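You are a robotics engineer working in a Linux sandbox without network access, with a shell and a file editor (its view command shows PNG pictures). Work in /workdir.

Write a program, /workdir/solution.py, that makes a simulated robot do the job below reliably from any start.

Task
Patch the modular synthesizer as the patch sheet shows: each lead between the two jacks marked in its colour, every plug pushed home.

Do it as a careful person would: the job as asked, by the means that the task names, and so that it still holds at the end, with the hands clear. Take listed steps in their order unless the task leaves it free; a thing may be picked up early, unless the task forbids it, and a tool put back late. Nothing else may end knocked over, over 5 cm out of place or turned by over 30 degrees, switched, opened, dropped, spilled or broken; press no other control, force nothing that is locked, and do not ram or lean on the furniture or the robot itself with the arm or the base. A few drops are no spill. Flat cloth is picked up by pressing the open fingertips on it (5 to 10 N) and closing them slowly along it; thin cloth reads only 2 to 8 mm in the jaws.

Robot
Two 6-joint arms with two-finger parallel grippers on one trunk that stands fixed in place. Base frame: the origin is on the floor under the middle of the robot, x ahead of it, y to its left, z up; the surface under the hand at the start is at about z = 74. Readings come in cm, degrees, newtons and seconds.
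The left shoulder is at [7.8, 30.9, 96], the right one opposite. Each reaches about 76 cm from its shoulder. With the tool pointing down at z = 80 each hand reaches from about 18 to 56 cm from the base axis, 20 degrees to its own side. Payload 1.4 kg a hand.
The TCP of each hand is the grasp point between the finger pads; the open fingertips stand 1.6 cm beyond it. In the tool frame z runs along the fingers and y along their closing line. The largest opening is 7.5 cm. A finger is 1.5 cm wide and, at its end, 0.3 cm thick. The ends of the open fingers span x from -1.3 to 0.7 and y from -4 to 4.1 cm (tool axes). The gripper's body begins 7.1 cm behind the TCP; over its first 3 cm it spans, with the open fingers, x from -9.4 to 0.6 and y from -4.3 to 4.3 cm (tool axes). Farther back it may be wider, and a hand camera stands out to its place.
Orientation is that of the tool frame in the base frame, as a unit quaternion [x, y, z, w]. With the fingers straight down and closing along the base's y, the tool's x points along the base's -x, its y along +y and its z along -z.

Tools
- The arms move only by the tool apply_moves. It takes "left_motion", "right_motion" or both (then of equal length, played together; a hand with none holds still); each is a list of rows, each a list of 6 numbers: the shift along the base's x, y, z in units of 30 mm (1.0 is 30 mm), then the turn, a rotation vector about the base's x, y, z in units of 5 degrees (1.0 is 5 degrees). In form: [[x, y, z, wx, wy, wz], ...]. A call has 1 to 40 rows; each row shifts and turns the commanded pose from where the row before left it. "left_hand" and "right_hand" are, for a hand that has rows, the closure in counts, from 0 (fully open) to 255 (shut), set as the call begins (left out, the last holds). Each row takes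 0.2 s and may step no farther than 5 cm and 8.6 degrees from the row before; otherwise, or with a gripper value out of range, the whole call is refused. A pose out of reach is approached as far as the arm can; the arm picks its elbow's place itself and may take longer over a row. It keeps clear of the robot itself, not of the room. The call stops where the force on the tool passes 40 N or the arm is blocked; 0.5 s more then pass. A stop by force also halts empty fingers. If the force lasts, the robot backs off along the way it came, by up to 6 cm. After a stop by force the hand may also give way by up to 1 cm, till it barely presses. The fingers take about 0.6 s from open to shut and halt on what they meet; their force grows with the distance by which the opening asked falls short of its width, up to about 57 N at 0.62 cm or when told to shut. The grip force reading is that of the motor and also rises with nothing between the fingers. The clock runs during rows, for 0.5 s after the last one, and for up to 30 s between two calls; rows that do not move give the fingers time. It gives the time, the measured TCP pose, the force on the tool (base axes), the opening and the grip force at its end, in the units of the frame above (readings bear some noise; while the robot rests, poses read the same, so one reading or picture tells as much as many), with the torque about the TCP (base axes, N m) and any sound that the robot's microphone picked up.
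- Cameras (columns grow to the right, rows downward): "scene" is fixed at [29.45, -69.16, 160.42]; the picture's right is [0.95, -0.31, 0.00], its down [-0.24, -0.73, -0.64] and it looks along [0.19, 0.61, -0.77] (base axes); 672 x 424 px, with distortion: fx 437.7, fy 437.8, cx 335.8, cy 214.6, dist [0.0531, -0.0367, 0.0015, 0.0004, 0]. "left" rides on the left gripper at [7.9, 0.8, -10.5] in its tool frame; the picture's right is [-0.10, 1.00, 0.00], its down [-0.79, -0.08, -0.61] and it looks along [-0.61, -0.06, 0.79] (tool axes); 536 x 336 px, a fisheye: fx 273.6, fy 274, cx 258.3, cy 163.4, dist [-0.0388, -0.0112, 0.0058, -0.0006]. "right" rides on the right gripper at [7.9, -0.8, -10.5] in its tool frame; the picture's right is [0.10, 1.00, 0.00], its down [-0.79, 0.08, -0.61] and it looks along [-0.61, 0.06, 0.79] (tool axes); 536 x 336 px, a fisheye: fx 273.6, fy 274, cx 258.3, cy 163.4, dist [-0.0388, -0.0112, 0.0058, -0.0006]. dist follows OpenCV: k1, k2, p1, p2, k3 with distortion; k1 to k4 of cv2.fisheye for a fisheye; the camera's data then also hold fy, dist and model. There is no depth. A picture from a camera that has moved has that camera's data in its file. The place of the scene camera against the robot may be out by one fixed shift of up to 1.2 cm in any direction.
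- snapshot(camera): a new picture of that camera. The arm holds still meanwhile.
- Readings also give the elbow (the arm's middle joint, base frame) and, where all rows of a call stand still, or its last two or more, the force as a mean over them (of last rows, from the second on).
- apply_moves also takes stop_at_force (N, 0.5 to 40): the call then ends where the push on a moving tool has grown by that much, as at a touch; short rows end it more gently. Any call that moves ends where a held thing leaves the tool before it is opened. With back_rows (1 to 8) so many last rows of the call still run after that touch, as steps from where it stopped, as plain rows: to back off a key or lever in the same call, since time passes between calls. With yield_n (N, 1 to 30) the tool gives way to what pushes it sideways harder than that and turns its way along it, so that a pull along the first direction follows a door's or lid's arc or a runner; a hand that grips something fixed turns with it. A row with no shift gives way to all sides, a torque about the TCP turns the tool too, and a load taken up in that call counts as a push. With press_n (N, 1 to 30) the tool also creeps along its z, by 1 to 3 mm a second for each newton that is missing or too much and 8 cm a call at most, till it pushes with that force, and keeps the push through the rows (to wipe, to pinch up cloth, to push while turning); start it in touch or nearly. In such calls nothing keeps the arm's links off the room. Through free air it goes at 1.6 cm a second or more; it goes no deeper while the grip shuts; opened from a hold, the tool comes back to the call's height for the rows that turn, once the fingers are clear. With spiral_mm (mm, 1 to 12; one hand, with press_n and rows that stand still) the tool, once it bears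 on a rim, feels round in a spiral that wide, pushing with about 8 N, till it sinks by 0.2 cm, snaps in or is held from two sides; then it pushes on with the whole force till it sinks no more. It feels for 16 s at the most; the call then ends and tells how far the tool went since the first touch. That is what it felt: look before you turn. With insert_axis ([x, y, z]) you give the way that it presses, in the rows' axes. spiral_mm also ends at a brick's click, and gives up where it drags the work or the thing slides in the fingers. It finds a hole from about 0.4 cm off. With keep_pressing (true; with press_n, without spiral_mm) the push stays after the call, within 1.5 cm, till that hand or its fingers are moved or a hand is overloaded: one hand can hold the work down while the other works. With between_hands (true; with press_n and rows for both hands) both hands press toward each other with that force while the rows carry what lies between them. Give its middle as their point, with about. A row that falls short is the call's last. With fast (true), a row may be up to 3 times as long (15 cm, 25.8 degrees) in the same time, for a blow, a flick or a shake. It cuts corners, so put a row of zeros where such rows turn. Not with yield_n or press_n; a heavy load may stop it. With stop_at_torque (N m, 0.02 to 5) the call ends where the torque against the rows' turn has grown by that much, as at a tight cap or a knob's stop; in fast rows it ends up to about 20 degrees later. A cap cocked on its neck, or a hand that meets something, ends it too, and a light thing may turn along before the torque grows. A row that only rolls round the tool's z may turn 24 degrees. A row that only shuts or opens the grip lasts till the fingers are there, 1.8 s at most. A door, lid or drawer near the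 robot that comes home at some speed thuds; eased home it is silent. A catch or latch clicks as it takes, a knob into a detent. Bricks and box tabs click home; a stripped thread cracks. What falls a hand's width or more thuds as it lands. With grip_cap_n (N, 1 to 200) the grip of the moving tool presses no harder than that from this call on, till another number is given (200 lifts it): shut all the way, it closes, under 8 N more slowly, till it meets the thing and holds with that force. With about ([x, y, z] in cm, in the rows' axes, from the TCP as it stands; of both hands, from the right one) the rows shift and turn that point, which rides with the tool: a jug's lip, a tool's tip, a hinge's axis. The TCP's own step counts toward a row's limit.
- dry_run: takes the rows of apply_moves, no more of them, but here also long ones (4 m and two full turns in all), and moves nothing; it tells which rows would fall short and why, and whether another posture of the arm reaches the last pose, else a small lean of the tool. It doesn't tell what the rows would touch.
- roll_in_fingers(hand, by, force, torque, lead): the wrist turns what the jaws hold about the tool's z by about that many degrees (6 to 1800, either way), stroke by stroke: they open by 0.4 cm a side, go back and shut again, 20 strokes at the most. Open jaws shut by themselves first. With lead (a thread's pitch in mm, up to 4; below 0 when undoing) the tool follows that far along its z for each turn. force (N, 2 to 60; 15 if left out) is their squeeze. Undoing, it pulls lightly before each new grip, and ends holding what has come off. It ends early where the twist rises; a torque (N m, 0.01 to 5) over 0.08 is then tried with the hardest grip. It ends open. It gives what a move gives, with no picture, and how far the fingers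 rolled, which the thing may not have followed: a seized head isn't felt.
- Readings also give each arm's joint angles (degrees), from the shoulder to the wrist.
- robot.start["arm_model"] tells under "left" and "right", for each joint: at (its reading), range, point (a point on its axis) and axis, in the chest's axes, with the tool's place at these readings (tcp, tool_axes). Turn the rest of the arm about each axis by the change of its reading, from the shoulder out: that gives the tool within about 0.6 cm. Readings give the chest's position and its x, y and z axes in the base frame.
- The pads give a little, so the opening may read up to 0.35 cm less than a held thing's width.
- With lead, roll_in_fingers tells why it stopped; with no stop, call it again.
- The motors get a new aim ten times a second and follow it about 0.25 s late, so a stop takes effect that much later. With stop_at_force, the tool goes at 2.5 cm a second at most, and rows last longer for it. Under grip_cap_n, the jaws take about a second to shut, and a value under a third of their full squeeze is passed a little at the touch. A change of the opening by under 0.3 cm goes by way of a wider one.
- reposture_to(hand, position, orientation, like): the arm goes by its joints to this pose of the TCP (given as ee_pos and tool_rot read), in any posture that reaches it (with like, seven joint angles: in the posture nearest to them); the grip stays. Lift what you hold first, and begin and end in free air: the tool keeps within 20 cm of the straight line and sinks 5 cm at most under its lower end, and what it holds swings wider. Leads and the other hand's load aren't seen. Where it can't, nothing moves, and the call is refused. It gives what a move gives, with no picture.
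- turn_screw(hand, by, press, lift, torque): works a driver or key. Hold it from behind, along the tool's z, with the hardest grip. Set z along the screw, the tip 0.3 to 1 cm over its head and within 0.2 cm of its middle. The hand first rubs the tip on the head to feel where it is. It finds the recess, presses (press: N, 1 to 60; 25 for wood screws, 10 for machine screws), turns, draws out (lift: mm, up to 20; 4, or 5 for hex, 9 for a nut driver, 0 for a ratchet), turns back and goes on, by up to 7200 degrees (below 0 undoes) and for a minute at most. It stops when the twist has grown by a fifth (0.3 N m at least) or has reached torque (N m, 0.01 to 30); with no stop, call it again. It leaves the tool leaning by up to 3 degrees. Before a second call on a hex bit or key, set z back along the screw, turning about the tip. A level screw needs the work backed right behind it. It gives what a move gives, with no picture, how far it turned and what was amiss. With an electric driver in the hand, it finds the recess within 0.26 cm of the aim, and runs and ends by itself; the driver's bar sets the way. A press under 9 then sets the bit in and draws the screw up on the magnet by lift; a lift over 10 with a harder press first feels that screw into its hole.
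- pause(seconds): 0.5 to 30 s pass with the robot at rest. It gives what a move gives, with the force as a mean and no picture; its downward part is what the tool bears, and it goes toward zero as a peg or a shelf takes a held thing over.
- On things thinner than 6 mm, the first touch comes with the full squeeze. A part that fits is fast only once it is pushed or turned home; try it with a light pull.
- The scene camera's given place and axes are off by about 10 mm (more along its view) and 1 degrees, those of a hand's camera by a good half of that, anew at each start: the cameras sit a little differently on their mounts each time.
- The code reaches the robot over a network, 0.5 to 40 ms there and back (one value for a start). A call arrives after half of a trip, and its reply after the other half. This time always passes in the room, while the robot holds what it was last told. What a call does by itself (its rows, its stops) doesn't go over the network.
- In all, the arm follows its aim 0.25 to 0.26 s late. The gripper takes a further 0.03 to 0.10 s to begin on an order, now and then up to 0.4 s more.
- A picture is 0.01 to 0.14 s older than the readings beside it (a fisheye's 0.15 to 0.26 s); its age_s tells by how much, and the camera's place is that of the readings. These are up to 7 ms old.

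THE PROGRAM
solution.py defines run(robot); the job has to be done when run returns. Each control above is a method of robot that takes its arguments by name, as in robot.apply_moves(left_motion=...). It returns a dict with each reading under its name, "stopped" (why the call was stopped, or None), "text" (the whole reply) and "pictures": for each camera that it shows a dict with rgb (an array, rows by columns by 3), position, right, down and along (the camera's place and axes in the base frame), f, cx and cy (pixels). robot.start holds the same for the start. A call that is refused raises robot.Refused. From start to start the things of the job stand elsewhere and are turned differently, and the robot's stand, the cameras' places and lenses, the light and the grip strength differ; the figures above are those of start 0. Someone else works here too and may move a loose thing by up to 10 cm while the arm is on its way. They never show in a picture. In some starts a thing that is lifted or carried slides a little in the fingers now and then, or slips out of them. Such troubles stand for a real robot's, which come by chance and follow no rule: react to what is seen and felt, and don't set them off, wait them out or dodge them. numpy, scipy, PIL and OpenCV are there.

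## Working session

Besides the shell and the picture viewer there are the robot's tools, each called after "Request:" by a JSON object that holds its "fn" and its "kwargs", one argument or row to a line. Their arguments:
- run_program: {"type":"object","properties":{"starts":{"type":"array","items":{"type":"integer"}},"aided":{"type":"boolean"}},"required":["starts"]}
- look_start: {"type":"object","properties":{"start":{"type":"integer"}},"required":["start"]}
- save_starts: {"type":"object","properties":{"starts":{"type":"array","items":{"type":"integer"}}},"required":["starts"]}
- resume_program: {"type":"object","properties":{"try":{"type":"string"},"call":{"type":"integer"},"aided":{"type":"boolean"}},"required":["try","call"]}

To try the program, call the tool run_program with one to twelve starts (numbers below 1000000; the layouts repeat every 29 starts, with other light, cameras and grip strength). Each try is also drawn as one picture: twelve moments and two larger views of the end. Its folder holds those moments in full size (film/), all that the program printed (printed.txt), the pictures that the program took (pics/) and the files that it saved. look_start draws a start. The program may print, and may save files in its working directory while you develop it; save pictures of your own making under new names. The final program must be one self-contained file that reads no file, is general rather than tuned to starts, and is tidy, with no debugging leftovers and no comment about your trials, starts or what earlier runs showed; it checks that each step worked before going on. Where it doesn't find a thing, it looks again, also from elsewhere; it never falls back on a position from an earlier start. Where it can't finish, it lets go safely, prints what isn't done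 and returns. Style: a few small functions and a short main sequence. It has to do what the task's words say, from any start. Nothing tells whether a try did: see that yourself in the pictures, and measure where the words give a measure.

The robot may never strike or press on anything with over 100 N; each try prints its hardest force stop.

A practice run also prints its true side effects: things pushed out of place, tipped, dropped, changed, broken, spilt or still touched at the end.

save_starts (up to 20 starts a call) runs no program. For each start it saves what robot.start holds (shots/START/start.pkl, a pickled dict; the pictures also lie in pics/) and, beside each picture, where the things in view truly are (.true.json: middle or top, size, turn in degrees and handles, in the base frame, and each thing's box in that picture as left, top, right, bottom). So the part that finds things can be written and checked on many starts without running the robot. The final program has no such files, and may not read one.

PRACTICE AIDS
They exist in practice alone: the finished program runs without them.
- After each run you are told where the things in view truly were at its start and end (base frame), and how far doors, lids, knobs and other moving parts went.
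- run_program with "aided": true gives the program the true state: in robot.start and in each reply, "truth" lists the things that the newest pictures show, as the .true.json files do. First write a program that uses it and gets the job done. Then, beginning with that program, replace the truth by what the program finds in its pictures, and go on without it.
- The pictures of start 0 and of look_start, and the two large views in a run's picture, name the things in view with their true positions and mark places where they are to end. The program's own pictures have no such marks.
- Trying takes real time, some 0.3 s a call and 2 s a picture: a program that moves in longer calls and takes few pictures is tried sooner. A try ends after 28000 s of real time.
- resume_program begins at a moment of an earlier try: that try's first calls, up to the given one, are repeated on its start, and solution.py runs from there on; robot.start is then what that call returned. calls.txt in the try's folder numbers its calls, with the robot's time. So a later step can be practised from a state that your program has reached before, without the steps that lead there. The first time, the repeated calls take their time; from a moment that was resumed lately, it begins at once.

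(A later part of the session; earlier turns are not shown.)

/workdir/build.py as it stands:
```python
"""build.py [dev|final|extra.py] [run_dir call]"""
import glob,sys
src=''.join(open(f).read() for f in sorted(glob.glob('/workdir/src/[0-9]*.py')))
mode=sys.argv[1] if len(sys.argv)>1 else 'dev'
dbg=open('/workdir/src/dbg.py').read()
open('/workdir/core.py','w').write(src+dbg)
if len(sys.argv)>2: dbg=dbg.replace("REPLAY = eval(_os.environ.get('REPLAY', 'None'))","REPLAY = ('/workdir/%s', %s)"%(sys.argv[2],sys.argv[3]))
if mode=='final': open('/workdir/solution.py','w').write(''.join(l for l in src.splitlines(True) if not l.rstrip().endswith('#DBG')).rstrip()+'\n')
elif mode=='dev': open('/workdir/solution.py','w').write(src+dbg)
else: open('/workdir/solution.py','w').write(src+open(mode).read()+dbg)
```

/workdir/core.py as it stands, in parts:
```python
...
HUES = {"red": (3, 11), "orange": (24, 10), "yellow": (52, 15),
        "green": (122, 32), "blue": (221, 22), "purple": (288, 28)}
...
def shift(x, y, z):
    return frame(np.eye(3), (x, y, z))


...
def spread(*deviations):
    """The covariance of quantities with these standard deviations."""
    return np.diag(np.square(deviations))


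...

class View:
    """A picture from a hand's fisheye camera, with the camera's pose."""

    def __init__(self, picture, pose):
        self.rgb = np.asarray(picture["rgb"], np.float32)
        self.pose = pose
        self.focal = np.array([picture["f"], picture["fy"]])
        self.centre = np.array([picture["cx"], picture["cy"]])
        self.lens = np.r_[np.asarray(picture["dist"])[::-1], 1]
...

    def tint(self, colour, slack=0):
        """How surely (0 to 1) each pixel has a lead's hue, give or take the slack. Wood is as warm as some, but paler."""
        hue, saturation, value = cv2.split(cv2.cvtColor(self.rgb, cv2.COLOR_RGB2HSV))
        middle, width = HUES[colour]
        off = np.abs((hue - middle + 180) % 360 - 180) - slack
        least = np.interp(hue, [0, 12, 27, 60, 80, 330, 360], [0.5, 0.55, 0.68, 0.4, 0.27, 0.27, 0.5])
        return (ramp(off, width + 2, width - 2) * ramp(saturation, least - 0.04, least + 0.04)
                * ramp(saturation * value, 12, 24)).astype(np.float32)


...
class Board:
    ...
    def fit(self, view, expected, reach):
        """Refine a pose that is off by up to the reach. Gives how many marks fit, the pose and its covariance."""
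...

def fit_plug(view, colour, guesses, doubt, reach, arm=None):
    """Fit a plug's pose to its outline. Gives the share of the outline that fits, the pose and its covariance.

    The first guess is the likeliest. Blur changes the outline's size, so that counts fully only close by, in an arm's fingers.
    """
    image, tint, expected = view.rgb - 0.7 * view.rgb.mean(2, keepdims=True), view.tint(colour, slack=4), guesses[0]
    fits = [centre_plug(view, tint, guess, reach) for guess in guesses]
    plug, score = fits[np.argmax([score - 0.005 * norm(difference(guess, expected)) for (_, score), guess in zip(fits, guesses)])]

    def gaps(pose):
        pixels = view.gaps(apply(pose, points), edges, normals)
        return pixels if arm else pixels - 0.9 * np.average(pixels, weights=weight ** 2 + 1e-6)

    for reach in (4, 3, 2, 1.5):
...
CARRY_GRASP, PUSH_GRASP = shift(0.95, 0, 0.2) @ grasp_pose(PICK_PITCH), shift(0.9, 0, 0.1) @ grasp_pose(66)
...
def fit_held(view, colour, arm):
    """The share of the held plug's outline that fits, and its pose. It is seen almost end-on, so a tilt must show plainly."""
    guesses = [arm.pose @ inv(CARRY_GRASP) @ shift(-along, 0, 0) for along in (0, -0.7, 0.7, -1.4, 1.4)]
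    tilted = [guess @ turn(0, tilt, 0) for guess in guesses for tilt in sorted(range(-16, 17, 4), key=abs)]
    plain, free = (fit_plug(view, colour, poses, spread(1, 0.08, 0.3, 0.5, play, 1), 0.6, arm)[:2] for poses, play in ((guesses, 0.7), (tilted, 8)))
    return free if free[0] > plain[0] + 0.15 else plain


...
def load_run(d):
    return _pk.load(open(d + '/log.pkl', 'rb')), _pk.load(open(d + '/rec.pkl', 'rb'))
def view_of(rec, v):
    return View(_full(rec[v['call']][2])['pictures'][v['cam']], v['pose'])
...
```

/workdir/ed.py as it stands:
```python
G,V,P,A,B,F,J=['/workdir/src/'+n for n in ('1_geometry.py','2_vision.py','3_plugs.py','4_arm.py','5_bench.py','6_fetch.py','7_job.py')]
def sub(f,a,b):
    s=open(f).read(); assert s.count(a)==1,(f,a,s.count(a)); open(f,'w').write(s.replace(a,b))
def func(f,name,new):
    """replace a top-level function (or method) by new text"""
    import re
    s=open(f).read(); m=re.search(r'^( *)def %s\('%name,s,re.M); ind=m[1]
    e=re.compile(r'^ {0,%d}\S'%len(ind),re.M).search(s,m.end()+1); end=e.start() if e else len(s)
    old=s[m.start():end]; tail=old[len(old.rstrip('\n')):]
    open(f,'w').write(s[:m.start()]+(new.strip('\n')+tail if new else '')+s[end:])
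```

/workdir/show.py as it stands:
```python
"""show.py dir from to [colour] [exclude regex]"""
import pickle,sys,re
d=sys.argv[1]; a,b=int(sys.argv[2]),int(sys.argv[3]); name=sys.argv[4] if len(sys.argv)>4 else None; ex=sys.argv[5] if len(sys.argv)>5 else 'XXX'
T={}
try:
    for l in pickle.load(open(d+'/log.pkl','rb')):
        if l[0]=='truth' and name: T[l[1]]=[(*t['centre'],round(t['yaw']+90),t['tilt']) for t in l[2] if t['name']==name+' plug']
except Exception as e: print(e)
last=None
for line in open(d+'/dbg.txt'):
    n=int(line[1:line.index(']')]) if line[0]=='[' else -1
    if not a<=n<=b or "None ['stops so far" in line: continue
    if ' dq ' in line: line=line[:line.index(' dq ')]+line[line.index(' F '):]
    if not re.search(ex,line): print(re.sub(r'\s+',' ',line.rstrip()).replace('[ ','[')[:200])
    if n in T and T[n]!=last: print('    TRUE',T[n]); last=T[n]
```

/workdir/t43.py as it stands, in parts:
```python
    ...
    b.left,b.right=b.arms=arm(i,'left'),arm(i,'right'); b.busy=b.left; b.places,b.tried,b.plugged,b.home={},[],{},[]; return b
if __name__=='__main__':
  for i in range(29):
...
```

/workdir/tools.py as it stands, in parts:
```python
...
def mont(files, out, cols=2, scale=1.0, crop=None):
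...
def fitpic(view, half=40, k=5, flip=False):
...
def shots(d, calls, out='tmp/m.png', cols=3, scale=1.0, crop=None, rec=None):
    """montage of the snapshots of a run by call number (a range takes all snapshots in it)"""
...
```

```bash
cd /workdir && python3 show.py runs/024_start65 328 410 red 'trim|errors|marks|spot'
```

```text
    TRUE [(52.1, 36.6, 83.4, 34, 36), (49.9, 30.7, 86.6, -80, 38)]
    TRUE [(52.1, 36.6, 83.4, 34, 36), (49.4, 30.7, 86.8, -80, 37)]
[330] move left 5 [49.82 30.2 87.91] err [-0.9 -0.07 1.34] [0.31 1.3 -0.13] F [-6.1 0.3 4.6] w 1.27
    TRUE [(52.1, 36.6, 83.4, 34, 36), (50.1, 30.8, 85.6, -81, 35)]
[331] held 0.90 True 1.27 [0.48 -0. 0.98] [48.78 0.25] tip [0.2 0.02 -0.12]
[332] stir 2.00 [0.95 0.25 0.1 ]
    TRUE [(52.1, 36.6, 83.4, 34, 36), (50.7, 30.8, 85.0, -81, 35)]
[333] held 0.95 True 1.27 [0.45 -0. 0.99] [48.72 0.32] tip [1.07 0.05 0.05]
[336] move left 8 [50.13 30.03 87.43] err [0.2 -0.33 -0.01] [-0.42 -0.14 -0.06] F [10.6 -1.4 1. ] w 2.38
    TRUE [(52.1, 36.6, 83.4, 34, 36), (50.6, 30.8, 84.9, -68, 37)]
[336] regrip [0.13 -0.32 0.18 -0.19 -0.16 -0.38]
[338] push 12 False [1.09 -0.29 0.11 -0.09 -0.26 -0.41] [-14.3 1. 6. ] 1.26
    TRUE [(52.1, 36.6, 83.4, 34, 36), (51.0, 30.8, 84.3, -69, 38)]
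[339] push 16 False [1.39 -0.24 0.25 -0.07 0.24 -0.34] [-16.2 0.1 11. ] 1.26
    TRUE [(52.1, 36.6, 83.4, 34, 36), (51.2, 30.8, 84.2, -69, 37)]
[340] push 20 False [1.92 -0.23 0.1 0.03 -0.06 -0.37] [-6. -0.3 16.8] 1.26
    TRUE [(52.1, 36.6, 83.4, 34, 36), (51.4, 30.8, 83.8, -69, 37)]
[341] push 24 False [2.16 -0.21 0.31 0.02 0.24 -0.38] [-17.1 0.3 18.6] 1.27
    TRUE [(52.1, 36.6, 83.4, 34, 36), (51.6, 30.8, 83.7, -69, 36)]
[342] push 27 False [2.21 -0.24 0.18 -0.02 0.43 -0.48] [-8.9 0.8 24.4] 1.27
[345] move left 2 [50.83 30.19 86.76] err [0.45 -0.15 -0.02] [-0.16 -0.85 -0.22] F [11. -1.7 0. ] w 2.34
    TRUE [(52.1, 36.6, 83.4, 34, 36), (51.6, 30.8, 83.7, -70, 36)]
[345] regrip [0.29 -0.13 0.36 0.11 -0.85 -0.23]
[347] push 12 False [0.59 -0.06 0.32 0.18 -0.44 -0.06] [-14.3 -0.4 8.7] 1.27
    TRUE [(52.1, 36.6, 83.4, 34, 35), (51.6, 30.8, 83.7, -70, 35)]
[348] push 16 False [0.66 -0.13 0.3 0.25 -0.14 -0.13] [-16.7 -0.1 14.3] 1.27
    TRUE [(52.1, 36.6, 83.4, 34, 35), (51.6, 30.8, 83.7, -69, 35)]
[349] push 20 False [0.74 -0.16 0.28 0.21 -0.15 -0.23] [-11.3 -0.4 18.2] 1.27
    TRUE [(52.1, 36.6, 83.4, 34, 35), (51.6, 30.8, 83.7, -69, 36)]
[350] push 24 False [0.83 -0.21 0.3 0.33 -0.14 -0.19] [-14.6 -0.1 20.8] 1.27
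[351] push 27 False [0.89 -0.2 0.29 0.33 -0.04 -0.2 ] [-20. -0.6 23.2] 1.27
[354] move left 2 [50.7 30.17 86.74] err [0.32 -0.17 -0.04] [0.03 -0.65 -0.28] F [10.9 -1.7 0. ] w 2.37
    TRUE [(52.1, 36.6, 83.4, 34, 35), (51.5, 30.8, 83.8, -69, 36)]
[354] regrip [0.22 -0.15 0.24 0.27 -0.64 -0.11]
[356] push 12 False [0.6 -0.14 0.19 0.25 -0.24 -0.13] [-12.5 -0.4 9.4] 1.27
    TRUE [(52.1, 36.6, 83.4, 34, 35), (51.6, 30.8, 83.7, -69, 35)]
[357] push 16 False [0.72 -0.18 0.18 0.38 -0.24 -0.1 ] [-18.2 0.1 13.7] 1.27
[358] push 20 False [0.78 -0.18 0.23 0.37 0.06 -0.11] [-16.9 0.5 17.8] 1.27
[359] push 24 False [0.83 -0.19 0.17 0.27 0.16 -0.07] [-13.6 1. 21.3] 1.27
[360] push 27 False [0.9 -0.19 0.15 0.27 0.16 -0.07] [-16.1 0.3 22.4] 1.27
    TRUE [(52.1, 36.6, 83.4, 34, 35), (51.6, 30.8, 83.7, -69, 36)]
[363] move left 2 [50.6 30.08 86.67] err [0.21 -0.26 -0.11] [-0.01 -0.34 -0.19] F [11. -1.5 -0.5] w 2.36
[363] regrip [0.23 -0.25 0.12 0.16 -0.34 -0.1 ]
[365] push 12 False [0.49 -0.2 0.19 0.29 -0.34 -0.05] [-16.3 0.2 8.5] 1.29
    TRUE [(52.1, 36.6, 83.4, 34, 35), (51.6, 30.8, 83.7, -69, 35)]
[366] push 16 False [0.64 -0.12 0.08 0.2 -0.24 0. ] [-5.7 0.7 16.8] 1.29
[367] push 20 False [0.67 -0.2 0.12 0.29 -0.34 -0.05] [-17.5 0.3 17.3] 1.29
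    TRUE [(52.1, 36.6, 83.4, 34, 35), (51.6, 30.8, 83.7, -69, 36)]
[368] push 24 False [0.74 -0.2 0.04 0.28 -0.14 -0.06] [-17.8 0.5 20. ] 1.29
    TRUE [(52.1, 36.6, 83.4, 34, 35), (51.6, 30.8, 83.7, -68, 36)]
[369] push 27 False [0.81 -0.19 0.08 0.28 -0.24 -0.06] [-19.2 0. 23. ] 1.29
[371] TROUBLE the red plug does not snap home
[373] move left 8 [47.42 29.88 95.47] err [0.17 -0.01 0.47] [0. -0.4 -0. ] F [-0.4 0.5 -3.6] w 2.39
[375] move left 3 [43.12 27.51 99.34] err [-0.28 0.07 0.34] [0.17 -0.68 -0.07] F [6.8 -0.2 3.5] w 7.47
[377] move left 6 [42.57 13.4 98.94] err [-0.17 -0.05 -0.06] [0.47 0.07 -0.39] F [-9.1 3.8 -5.3] w 7.47
[378] final
[378] final
[378] seen yellow 2 [0.25 0.63]
[378] seen yellow 4 [0.78 0.72]
[378] seen purple 6 [0.82 0.75]
[378] seen purple 5 [0.78 0.78]
[378] seen blue 13 [0.62 0.79]
[378] seen blue 9 [0.82 0.17]
[378] seen red 8 [0.7 0.3]
[378] seen red 10 [0.62 0.59]
[379] move left 15 [51.21 30.45 89.5 ] err [-0.12 0.23 -0.23] [0.69 0.12 1.23] F [0.6 1.2 2.8] w 2.37
[380] reach_for True
[383] move left 3 [50.58 30.22 87.54] err [0.19 -0.01 0.8 ] [0.32 -1.11 0.26] F [7.3 0.2 1.3] w 2.37
[383] regrip [-0.54 0. 0.62 0. -1.1 0.45]
[385] push 12 False [-0.25 0.01 0.6 0.31 -0.3 0.17] [-16.4 0.2 8.4] 1.23
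    TRUE [(52.1, 36.6, 83.4, 34, 35), (51.6, 30.8, 83.7, -68, 35)]
[386] push 16 False [-0.18 0.01 0.58 0.22 -0.3 0.21] [-4. 0.6 16.1] 1.23
    TRUE [(52.1, 36.6, 83.4, 34, 35), (51.6, 30.8, 83.7, -68, 36)]
[387] push 20 False [-0.1 0.01 0.49 0.21 -0.2 0.2 ] [-5.3 1.3 18.2] 1.23
[388] push 24 False [-0.02 0.01 0.47 0.21 -0.2 0.2 ] [-15.4 -0.5 20.4] 1.23
[389] push 27 False [0.08 0.01 0.48 0.22 -0.3 0.21] [-14.4 1. 23.5] 1.23
    TRUE [(52.1, 36.6, 83.4, 34, 35), (51.6, 30.8, 83.6, -68, 37)]
[392] move left 2 [50.3 30.09 87.07] err [-0.08 -0.14 0.33] [-0.14 0.28 -0.04] F [9.8 0.1 1.2] w 2.44
    TRUE [(52.1, 36.6, 83.4, 34, 35), (51.6, 30.8, 83.7, -69, 36)]
[392] regrip [-0.32 -0.14 0.13 -0.05 0.28 -0.15]
[394] push 12 False [0.03 -0.07 0.04 0.11 0.49 -0.01] [-15.6 0.3 9.3] 1.28
    TRUE [(52.1, 36.6, 83.4, 34, 35), (51.6, 30.8, 83.7, -68, 36)]
[395] push 16 False [0.11 -0.1 0.03 0.07 0.48 -0.1 ] [-10.8 0.5 14.9] 1.28
[396] push 20 False [0.17 -0.06 0.07 0.12 0.39 -0.01] [-12.7 0.1 18.3] 1.28
[397] push 24 False [0.24 -0.06 -0.01 0.11 0.59 -0.02] [-18.6 0.6 20.4] 1.28
[398] push 27 False [0.34 -0.06 0. 0.1 0.79 -0.03] [-15.8 0.8 23.5] 1.28
    TRUE [(52.1, 36.6, 83.4, 34, 35), (51.6, 30.8, 83.6, -68, 36)]
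[401] move left 2 [50.2 30.09 86.81] err [-0.18 -0.14 0.07] [-0.14 0.38 -0.04] F [10.1 -0.2 1. ] w 2.45
    TRUE [(52.1, 36.6, 83.4, 34, 35), (51.6, 30.8, 83.7, -67, 36)]
[401] regrip [-0.16 -0.15 -0.1 -0.06 0.38 -0.15]
[403] push 12 False [0.08 0.1 -0.08 0.24 0.7 0.27] [-15.6 0.1 9.2] 1.28
    TRUE [(52.1, 36.6, 83.4, 34, 35), (51.6, 30.8, 83.7, -67, 35)]
[404] push 16 False [0.24 0.18 -0.15 0.15 0.8 0.32] [-14.3 -0.7 13.6] 1.28
    TRUE [(52.1, 36.6, 83.4, 34, 35), (51.6, 30.8, 83.7, -67, 36)]
[405] push 20 False [0.28 0.1 -0.13 0.23 0.9 0.26] [-17.7 0.3 18. ] 1.28
    TRUE [(52.1, 36.6, 83.4, 34, 35), (51.6, 30.8, 83.7, -66, 36)]
[406] push 24 False [0.33 0.15 -0.19 0.11 1. 0.22] [-15.9 -0.2 21.3] 1.28
    TRUE [(52.1, 36.6, 83.4, 34, 35), (51.6, 30.8, 83.6, -66, 36)]
[407] push 27 False [0.37 0.1 -0.17 0.23 1. 0.25] [-16.6 -0.4 22.9] 1.28
[410] move left 2 [50.11 30.1 86.75] err [-0.28 -0.13 0.02] [-0.12 0.48 -0.14] F [10. -2.3 0. ] w 2.35
    TRUE [(52.1, 36.6, 83.4, 34, 35), (51.6, 30.8, 83.7, -66, 36)]
[410] regrip [-0.17 -0.14 -0.21 0.03 0.48 -0.2 ]
```

```bash
cd /workdir && python3 show.py runs/024_start65 410 420 red 'trim|errors|marks|spot'; python3 -c "
from tools import *
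shots('runs/024_start65',[329,331,333,380],cols=2)
"; grep -n "^\[20[01]\]\|^\[199\]\|^\[254\]" runs/024_start65/dbg.txt | cut -c1-600
```

```text
[410] move left 2 [50.11 30.1 86.75] err [-0.28 -0.13 0.02] [-0.12 0.48 -0.14] F [10. -2.3 0. ] w 2.35
    TRUE [(52.1, 36.6, 83.4, 34, 35), (51.6, 30.8, 83.7, -66, 36)]
[410] regrip [-0.17 -0.14 -0.21 0.03 0.48 -0.2 ]
[412] !! apply_moves None ['heard: snap']
    TRUE [(52.1, 36.6, 83.4, 34, 35), (51.8, 30.8, 83.4, -66, 35)]
[412] push 12 True [0.4 0.12 -0.26 0.08 0.59 0.15] [-14.2 0.3 8.8] 1.29
[413] push 16 True [0.58 0.08 -0.21 0.19 0.9 0.17] [-17.6 -0.7 12.6] 1.29
    TRUE [(52.1, 36.6, 83.4, 34, 35), (51.9, 30.8, 83.4, -66, 35)]
[415] HOME red 10
[416] move left 9 [46.31 30.43 99.79] err [-0.15 0.17 0.37] [-0.05 -0.61 -0.22] F [0.2 -0.8 -3.4] w 2.39
[417] move left 9 [25.07 52.05 100.2 ] err [0.07 0.05 0.2 ] [0.45 -0.59 0.32] F [4.1 5.3 3.5] w 2.39
[418] move right 17 [40.94 -11.9 98.29] err [0.08 -0.41 -0.71] [-0.43 0.57 -0.88] F [-8.2 -4.4 -4. ] w 7.47
[419] lookout orange right 2
[419] plan [0.64 -32.75 75.6 ] -1.62 [(225, 'left', 14, -30, 0), (182, 'left', 15, -30, 0), (241, 'right', 14, 50, 0), (188, 'right', 15, 40, 0)]
[420] move right 13 [25.23 -52.52 99.49] err [0.23 -0.52 -0.51] [-0.35 0.65 -1.1 ] F [5. -5.1 2.6] w 7.47
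323:[200]   !! apply_moves stopped in row 7 (left hand): the force on the tool passed its limit at 40 N (the readings are from after the stop); the commanded pose is now the measured one ['stopped in row 7 (left hand): the force on the tool passed its limit at 40 N (the readings are from after the stop); the commanded pose is now the measured one']
324:[200] TROUBLE the left arm stopped short
325:[201]   move left 6 [48.89 33.38 94.29] err [ 1.91  0.14 -0.71] [ 0.28 -4.49  0.2 ] dq [ 0.    0.73 -3.9   0.    0.   -0.  ] qerr [-0.05 -0.09  1.03 -1.1  -0.02  0.15] F [-12.6  -1.5  -3. ] w 1.29
405:[254]   !! apply_moves stopped in row 4 (left hand): the force on the tool passed its limit at 40 N (the readings are from after the stop); the commanded pose is now the measured one ['stopped in row 4 (left hand): the force on the tool passed its limit at 40 N (the readings are from after the stop); the commanded pose is now the measured one']
406:[254] TROUBLE the left arm stopped short
```

View /workdir/tmp/m.png

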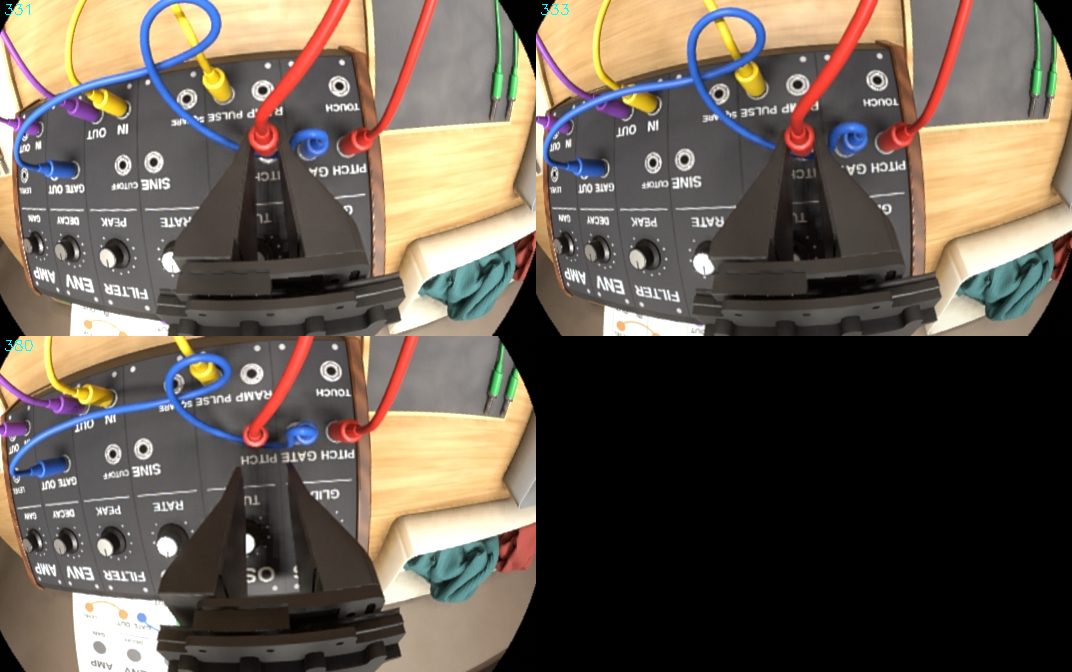

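```bash
cd /workdir && python3 show.py runs/024_start46 190 217 orange 'trim|errors|marks|spot|seen|final' | cut -c1-170; python3 -c "
from tools import *
shots('runs/024_start46',list(range(190,232)),cols=4,crop=(168,60,368,240),scale=1.6)
"
```

```text
    TRUE []
[190] lookout orange right 2
[190] plan [-5.02 -30.92 75.6 ] 3.26 [(238, 'left', 14, -35, -5), (204, 'left', 15, -40, -5), (234, 'right', 14, 45, 0), (195, 'right', 15, 45, 0)]
[191] move right 9 [42.02 -16.57 85.56] err [-0.2 -0.03 -0.04] [-0.08 0.51 -0.23] F [0.2 0. 3.1] w 3.20
[192] plug 0.95 [48.02 -16.04 75.64] [-0. 0.78 0. ] 2.87
[193] move right 5 [46.07 -16.06 81.16] err [-0.21 0.07 0.02] [-0.14 0.43 0.22] F [-1.5 0.5 3.1] w 3.20
[194] plug 0.92 [48.04 -16.18 75.61] [-0.01 -0.02 -0. ] 2.82
[195] move right 8 [47.93 -16.12 76.55] err [-0. 0.07 0.15] [0.04 -0.49 0.25] F [-0.1 0.6 4. ] w 3.20
[196] move right 2 [48.2 -16.1 76.58] err [0.26 0.09 0.48] [0.18 -0.79 0.01] F [-4.6 -0.5 4.6] w 1.81
[197] poise 0
[198] move right 35 [49.04 -1.65 91.92] err [0.09 -0. -0.13] [-0.38 -0.46 -0.07] F [-2.2 -0.1 1.3] w 1.26
[199] held 0.47 True 1.26 [-0.38 0.15 1.2 ] [47.76 -0.88] tip [-3.83 -0.44 0.09]
[199] try 0
[200] move right 3 [50.98 -1.3 89.47] err [0.11 0.04 -0.24] [-0.38 -0.64 -0.01] F [-11.1 -1.4 -1. ] w 1.26
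[201] held 0.49 True 1.26 [-0.86 0.17 1.16] [47.92 -0.11] tip [-0.15 0.06 0.07]
[202] move right 5 [52.08 -1.09 88.03] err [-0.3 0.05 0.61] [0.27 0.36 0.32] F [-15.1 -4. -0.2] w 1.26
[203] held 0.45 True 1.26 [-0.96 0.16 1.14] [47.87 -0.08] tip [1.62 0.23 -0.01]
[206] move right 9 [52.03 -1.05 86.87] err [0.14 -0.13 -0.42] [-0.15 0.13 -0.09] F [10.4 3.4 -0.2] w 2.47
[206] regrip [0.42 -0.2 0. 0. -0. -0.22]
[207] TROUBLE the orange plug did not stay in its jack
[209] move right 8 [48.63 -1.01 94.81] err [0.04 0.05 -0.19] [-0.12 0.3 0. ] F [1. -0.1 -3. ] w 2.37
[211] move right 18 [24.89 -52.01 100.18] err [-0.11 -0.01 0.18] [-0.4 -0.15 -0.02] F [3.6 -4.2 2.3] w 2.37
[212] move left 13 [42.39 21.12 98.97] err [0.04 -0.18 -0.03] [0.09 -0.04 -0.31] F [-7.6 2.8 -3.5] w 7.47
[214] move left 6 [41.56 6.82 99.01] err [-0.1 -0.23 0.01] [0.04 0.21 -0.2 ] F [-6.4 6.2 -3.9] w 7.47
[215] CHECK orange 15 gone
[216] move left 15 [24.79 52.13 100.18] err [-0.21 0.13 0.18] [0.27 0.04 0.21] F [5.5 4.3 3.4] w 7.47
[217] move right 18 [49.7 -16.87 98.9 ] err [-0.2 0.16 -0.1 ] [-0.12 0.08 0.14] F [-12.3 -2.6 -4.7] w 7.49
```

View /workdir/tmp/m.png

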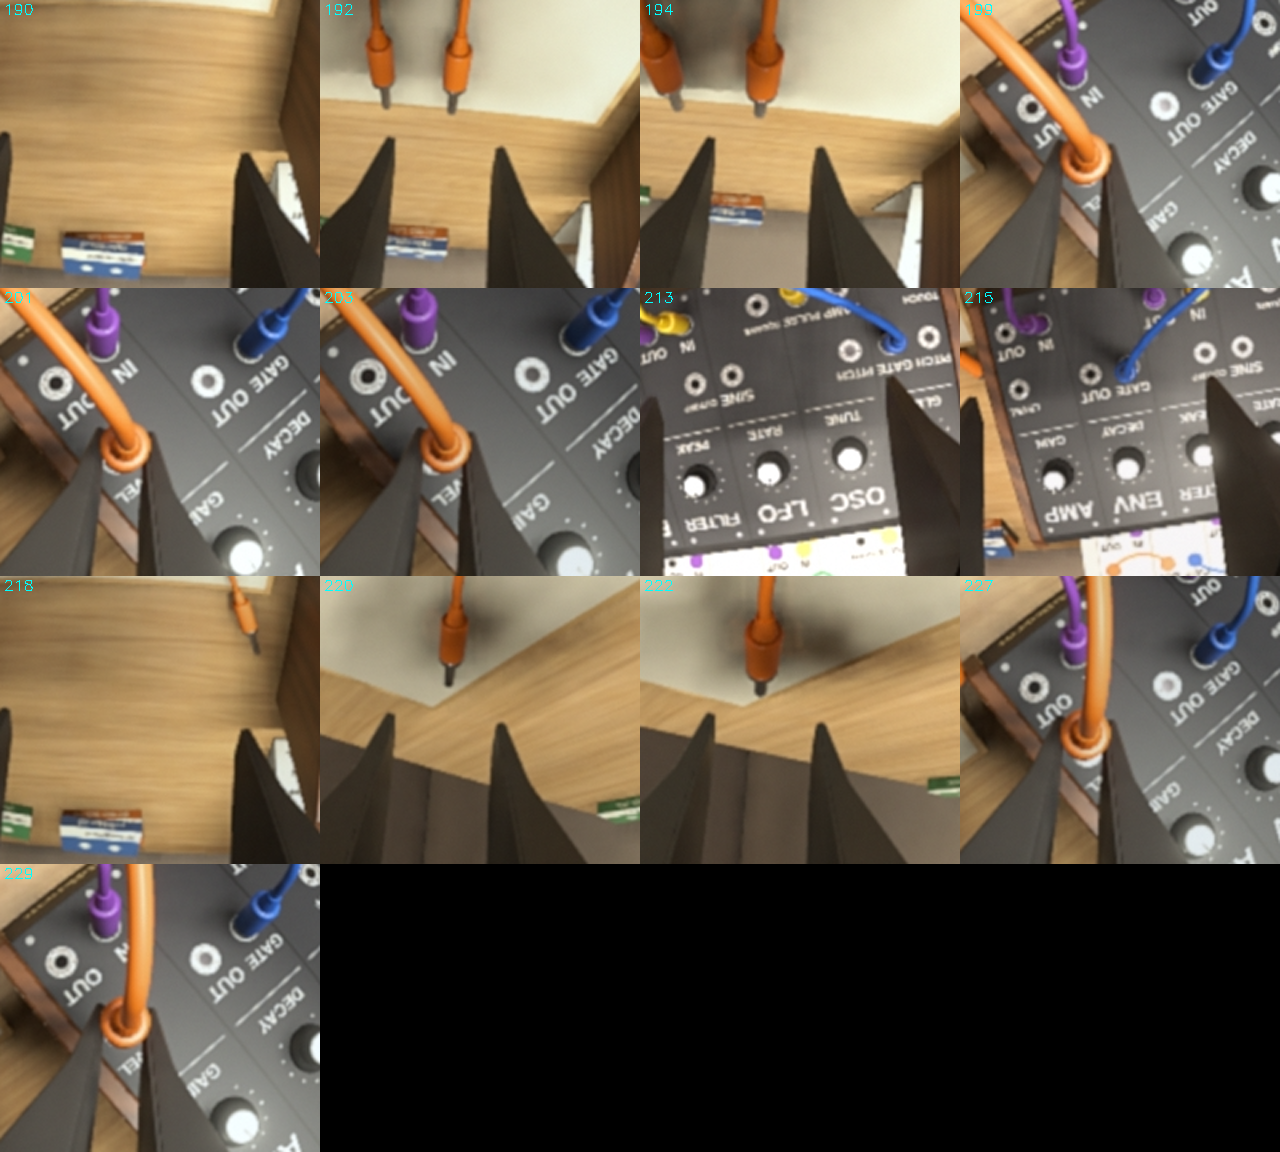

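```bash
cd /workdir && cat t44.py; cat > t48.py <<'EOF'
"""in-hand fits of given calls, drawn"""
from core import *
import core,sys
from tools import fitpic,mont
core.dbg=lambda *a,**k:None
class A: pass
def held_cases(d):
    log,rec=load_run(d); T=None
    for l in log:
        if l[0]=='truth': T=l[2]
        if l[0]=='held':
            a=A(); a.pose,a.width=l[2]['tool'],l[2]['width']; yield l[1],view_of(rec,l[2]['v']),l[2]['colour'],a,l[2]['plug']
if __name__=='__main__':
    d=sys.argv[1]; ims=[]
    for n,v,c,a,p in held_cases(d):
        if str(n) in sys.argv[2:]:
            guesses = [a.pose @ inv(CARRY_GRASP) @ shift(-along, 0, 0) for along in (0, -0.7, 0.7, -1.4, 1.4)]
            s,p,_=fit_plug(v,c,guesses,spread(1,.08,.3,.5,.7,1),.6,a)
            print(n,s,(inv(p)@a.pose)[:3,3],v.fit[4]); ims.append(fitpic(v,36,5))
            v.rgb=np.repeat(v.tint(c,4)[...,None],3,2)*255; ims.append(fitpic(v,36,5))
    mont(ims,'tmp/m.png',4)
EOF
python3 t48.py runs/024_start46 199 201 227 229 169 415
```

```text
from ev import *
import core,pickle
core.dbg=lambda *a,**k:None
class A: pass
out=[]
for c in load('runs/02[13]_*'):
    for k,h in enumerate(c['held'][:7]):
        if h['true'] is None: continue
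        a=A(); a.pose,a.width=h['tool'],h['width']; v=h['view']
        g=[a.pose@inv(CARRY_GRASP)@shift(-al,0,0) for al in (0,-.7,.7,1.4,2.1)]
        s1,p1,_=fit_plug(v,c['colour'],g,spread(1,.08,.3,.5,.7,1),.6,a)
        true=pitch_of(h['plug']@turn(0,tilt_err(h['plug'],h),0),h['tool'])
        tipz=lambda p:apply(inv(h['plug']),apply(p,(TIP,0,0)))
        eye=apply(inv(p1),v.eye)
        out.append((c['run'][-2:],h['n'],c['colour'],k,true,pitch_of(p1,a.pose),s1,pitch_of(h['plug'],a.pose),h['share'],(inv(p1)@a.pose)[0,3],eye[2],eye[1],h['tip'][0]))
pickle.dump(out,open('tmp/t44.pkl','wb'))
199 0.469333953532409 [-0.37910412  0.14793764  1.20217545] 0.6753901
201 0.4910796550403814 [-0.85923024  0.16638727  1.15535392] 0.6426712
227 0.5016555086814369 [-1.37225525  0.13152481  1.23180071] 0.62379295
229 0.39808489612126857 [-0.81562185  0.0823106   1.1788274 ] 0.6437767
```

View /workdir/tmp/m.png

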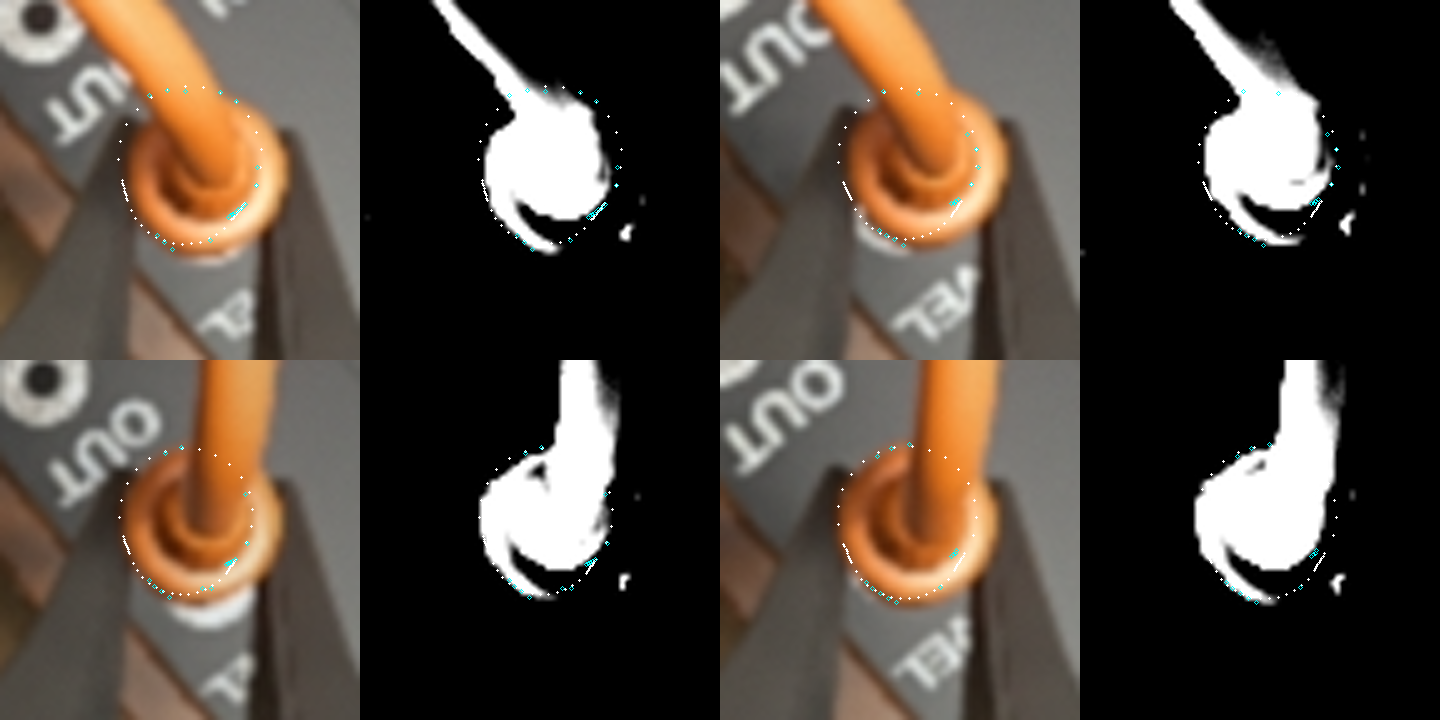

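```bash
cd /workdir && cat ev.py; python3 - <<'EOF'
from ed import *
sub(V,'''    def tint(self, colour, slack=0):
        """How surely (0 to 1) each pixel has a lead's hue, give or take the slack. Wood is as warm as some, but paler."""''','''    def tint(self, colour, slack=0, pale=False):
        """How surely (0 to 1) each pixel has a lead's hue, give or take the slack.

        Wood is as warm as some leads, so pale pixels such as highlights count only if asked.
        """''')
sub(V,'''[0.5, 0.55, 0.68, 0.4, 0.27, 0.27, 0.5])
''','''[0.5, 0.55, 0.68, 0.4, 0.27, 0.27, 0.5]) * (PALE if pale else 1)
''')
sub(V,"class View:","PALE = 0.45\n\nclass View:")
sub(P,"def fit_plug(view, colour, guesses, doubt, reach, arm=None):","def fit_plug(view, colour, guesses, doubt, reach, arm=None, pale=False):")
sub(P,"view.tint(colour, slack=4), guesses[0]","view.tint(colour, 4, pale), guesses[0]")
sub(J,"0.6, arm)[:2] for","0.6, arm, True)[:2] for")
EOF
python3 build.py; cat > t49.py <<'EOF'
from t48 import *
import glob,pickle
from multiprocessing import Pool
def one(d):
    out=[]; prev=-9;k=0
    for n,v,c,a,p in held_cases(d):
        k=0 if n-prev>9 else k+1; prev=n
        if k>1 or n>620: continue
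        row=[]
        for pale in (1,.6,.4):
            core.PALE=pale
            g=[a.pose @ inv(CARRY_GRASP) @ shift(-along, 0, 0) for along in (0, -0.7, 0.7, -1.4, 1.4)]
            s,q,_=fit_plug(v,c,g,spread(1,.08,.3,.5,.7,1),.6,a,True); row.append((s,*(inv(q)@a.pose)[:3,3]))
        out.append((d,n,c,k,np.array(row)))
    return out
if __name__=='__main__':
    R=sum(Pool(2).map(one,sorted(glob.glob('runs/02[34]_*'))),[]); pickle.dump(R,open('tmp/t49.pkl','wb'))
    for c in HUES:
        X=np.array([r[4] for r in R if r[2]==c]); print(c,len(X))
        for j in range(3): print('   share mean %.2f <.6: %d <.75: %d'%(X[:,j,0].mean(),(X[:,j,0]<.6).sum(),(X[:,j,0]<.75).sum()),'along pct',np.percentile(X[:,j,1],[2,10,50,90,98]).round(2),'y sd %.3f'%X[:,j,2].std())
EOF
time python3 t49.py
```

```text
"""collect held views with their truth -> tmp/ev_<run>.pkl"""
from t31 import *
import pickle,os
def collect(d):
    log,rec=load_run(d); poses={}
    for n,b,a,P in paths(d): poses[n]=P[-1]
    truth={l[1]:l[2] for l in log if l[0]=='truth'}
    def plugs(n,c): return [t for t in truth.get(n,[]) if t['name']==c+' plug']
    lines=open(d+'/dbg.txt').read().split('\n')
    homes=[(int(l[1:l.index(']')]),l.split()[2],int(l.split()[3])) for l in lines if '] HOME' in l]
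    A,B=[],[]
    for n,c,j in homes:
        want=apply(b.panel,JACKS[j]+(0,0,.9)); P=[np.array(p['centre']) for m in range(n-3,n+4) for p in plugs(m,c) if norm(p['centre']-want)<2.5]
        if P: A.append(want); B.append(P[-1])
    A,B=np.array(A),np.array(B); a0,b0=A.mean(0),B.mean(0); u,v=(A-a0)[:,:2],(B-b0)[:,:2]
    th=np.degrees(np.arctan2((u[:,0]*v[:,1]-u[:,1]*v[:,0]).sum(),(u*v).sum())); T=shift(*a0)@turn(0,0,-th)@shift(*-b0)   # true -> believed
    def near(n,c,plug):
        P=[(norm(apply(T,p['centre'])-apply(plug,(2.7,0,0))),p) for p in plugs(n,c)]; P=[p for p in P if p[0]<2.8]
        if not P: return None,None
        p=min(P,key=lambda p:p[0])[1]; return apply(T,p['centre']),p['tilt']
    out=[]; cur=None; look=None
    for l in log:
        if l[0]=='lookout': look=l
        if l[0]=='plug':
            if cur is None or cur['held'] or len(cur['views'])==2 or l[1]>cur['n']+2:
                cur=dict(run=d,n=l[1],colour=l[2]['colour'],look=view_of(rec,look[2]['v']),views=[],held=[],panel=b.panel,T=T,est=[]); out.append(cur)
            cur['views'].append(view_of(rec,l[2]['v'])); cur['est'].append(l[2]['plug'])
            if len(cur['views'])==2:
                cur['grip']=poses.get(l[1]+3); cur['true'],cur['tilt']=near(l[1],cur['colour'],l[2]['plug'])
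                cur['direct']=any(m[0]=='held' and l[1]+5<=m[1]<=l[1]+6 for m in log)
        if l[0]=='held':
            k=l[2]; t,tilt=near(l[1],k['colour'],k['plug']); line=next(x for x in lines if x.startswith('[%d] held'%l[1]))
            cur['held'].append(dict(n=l[1],view=view_of(rec,k['v']),tool=k['tool'],plug=k['plug'],width=k['width'],true=t,tilt=tilt,share=float(line.split()[2]),tip=np.array(line[line.rindex('[')+1:-1].split(),float)))
    for c in out:
        for v in [c['look']]+c['views']+[h['view'] for h in c['held']]: v.rgb=v.rgb.astype(np.uint8); v.pic=None
    return out
def load(pattern):
    import glob
    for d in sorted(glob.glob(pattern)):
        f='tmp/ev_%s.pkl'%os.path.basename(d)
        if not os.path.exists(f): pickle.dump(collect(d),open(f,'wb'))
        for c in pickle.load(open(f,'rb')):
            for v in [c['look']]+c['views']+[h['view'] for h in c['held']]: v.rgb=v.rgb.astype(np.float32)
            yield c
def tilt_err(plug,h):
    """by how much the plug must be turned about its y to have the true tilt"""
    f=lambda a: np.degrees(np.arccos(-(plug@turn(0,a,0))[2,0]))
    return (h['tilt']-f(0))/(f(1)-f(0))
def pitch_of(plug,tool): return np.degrees(np.arcsin((inv(plug)@tool)[0,2]))
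if __name__=='__main__':
    for c in load(sys.argv[1]):
        H=[h for h in c['held'] if h['true'] is not None]
        if not H: continue
        g=pitch_of(lying(c['est'][1]),c['grip']) if c['direct'] else np.nan
        print(c['run'][-2:],c['n'],c['colour'][:3],'grip %.1f'%g,'a%.1f'%(inv(H[0]['plug'])@H[0]['tool'])[0,3],' '.join('%.0f/%.0f%s'%(pitch_of(h['plug']@turn(0,tilt_err(h['plug'],h),0),h['tool']),pitch_of(h['plug'],h['tool']),'' if h['share']>.6 else '?') for h in H))
red 50
   share mean 0.91 <.6: 0 <.75: 2 along pct [-0.33 -0.06  0.53  0.86  1.3 ] y sd 0.015
   share mean 0.91 <.6: 0 <.75: 2 along pct [-0.32  0.15  0.53  0.86  1.3 ] y sd 0.015
   share mean 0.91 <.6: 0 <.75: 2 along pct [-0.32  0.15  0.53  0.86  1.3 ] y sd 0.015
orange 54
   share mean 0.80 <.6: 12 <.75: 16 along pct [-1.5  -0.85  0.34  0.79  0.9 ] y sd 0.061
   share mean 0.87 <.6: 3 <.75: 8 along pct [-0.33 -0.04  0.49  0.76  0.89] y sd 0.014
   share mean 0.86 <.6: 4 <.75: 9 along pct [-0.07  0.14  0.51  0.89  1.58] y sd 0.033
yellow 44
   share mean 0.88 <.6: 1 <.75: 2 along pct [-0.18  0.34  0.57  0.95  1.05] y sd 0.014
   share mean 0.88 <.6: 0 <.75: 3 along pct [-0.27  0.34  0.59  0.95  1.05] y sd 0.015
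   share mean 0.88 <.6: 0 <.75: 3 along pct [-0.27  0.34  0.58  0.95  1.05] y sd 0.016
green 47
   share mean 0.80 <.6: 4 <.75: 14 along pct [-0.84 -0.42  0.42  0.7   0.93] y sd 0.029
   share mean 0.80 <.6: 4 <.75: 13 along pct [-0.84 -0.44  0.42  0.7   0.93] y sd 0.029
   share mean 0.80 <.6: 4 <.75: 13 along pct [-0.84 -0.33  0.42  0.7   0.93] y sd 0.029
blue 52
   share mean 0.87 <.6: 0 <.75: 6 along pct [-0.52  0.06  0.38  0.69  1.1 ] y sd 0.028
   share mean 0.87 <.6: 0 <.75: 5 along pct [-0.62  0.04  0.37  0.69  1.12] y sd 0.028
   share mean 0.87 <.6: 0 <.75: 5 along pct [-0.52  0.05  0.37  0.69  1.12] y sd 0.028
purple 50
   share mean 0.78 <.6: 7 <.75: 18 along pct [-0.57 -0.4  -0.03  0.55  0.77] y sd 0.025
   share mean 0.78 <.6: 6 <.75: 18 along pct [-0.67 -0.41 -0.03  0.55  0.77] y sd 0.025
   share mean 0.78 <.6: 6 <.75: 18 along pct [-0.66 -0.41 -0.03  0.56  0.92] y sd 0.029
real	0m26.339s
user	0m46.547s
sys	0m1.245s
```

```bash
cd /workdir && python3 summ.py runs/024_start97 | head -24 | cut -c1-260
```

```text
runs/024_start97
    yellow 2 [15] (5,23,h-2) L r-15 p-5 a0.8 z1.0 p50 T4 d0.1 ~~~d0.9 | | 16N 20N
    yellow 4 [57] (6,28,h30) L r-30 p0 a0.4 z0.9 p48 T4 d-0.1 ~~d0.8 | 16N 20N
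    purple 6 [91] (6,-41,h-1) R r5 p0 a-0.1 z0.9 p48 T0 d1.0 | 16N 20N
    purple 5 [121] (-1,-37,h-44) R r15 p0 a-0.0 z0.9 p48 T0 d1.0 | 20N
    blue 13 [149] (6,-24,h-0) R r35 p0 a0.5 z0.9 p48 T4 d0.1 ~~~~~~~~d0.1 T4 d-0.0 ~~~~~~~~d0.1 T4 d-0.1 ~~~~~~~~d0.9 | 20N
    blue 9 [220] (4,-26,h-34) R r45 p5 a0.3 z1.1 p49 T2 d0.1 ~~~~~~~~d0.1 T2 d0.1 ~~~~~~~~d0.1 T2 d0.1 ~~~d1.0 | 16N 20N
    red 8 [293] (5,32,h-2) L r-20 p0 a0.9 z0.9 p49 T0 d0.9 | 16N 20N
    red 10 [321] (4,34,h38) L r-25 p0 a0.6 z0.9 p48 T4 d0.7 | 20N
    orange 15 [352] (6,-32,h-0) R r35 p0 a0.1 z1.0 p48 T0 d0.0 ~~~~~~d0.9 | 24N
    orange 14 [389] (2,-32,h-47) R r35 p0 a0.5 z0.9 p48 T4 d-0.0 ~~~~~~~~d-0.1 T4 d-0.1 ~~~~~~~~d0.8 | 24N
    green 11 [450] (6,40,h-2) L r-40 p0 a0.4 z1.0 p49 T2 d0.1 ~d1.0 | 16N 20N
   TROUBLE the green plug is not where it was [480] (-4,26,h63) R r35 p-5 share0.00
   TROUBLE the green plug and its jack are not in sight [489] (-3,26,h63) R r35 p-10 a0.9 z1.2 p48 NOPANEL
   TROUBLE the right arm stopped short !!apply_moves None ['heard: pop, thud'] [516] (-18,-17,h88) R r35 p0 !!apply_moves stopped in row 6 (right hand): the force on the tool passed its limit at 56 N (the readings are fr
   TROUBLE the right arm stopped short [530] (-18,-17,h88) R r35 p0 !!apply_moves stopped in row 6 (right hand): the force on the tool passed its limit at 55 N (the readings are fr
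   TROUBLE the right arm stopped short [544] (-18,-17,h88) R r35 p0 !!apply_moves stopped in row 6 (right hand): the force on the tool passed its limit at 52 N (the readings are fr
   TROUBLE no loose green plug is to be seen 
   CHECK yellow 2 gone 
   CHECK yellow 4 gone 
   CHECK purple 6 gone 
   CHECK purple 5 gone 
   CHECK blue 13 gone 
   CHECK blue 9 gone Exception ignored on flushing sys.stdout:
BrokenPipeError: [Errno 32] Broken pipe
```

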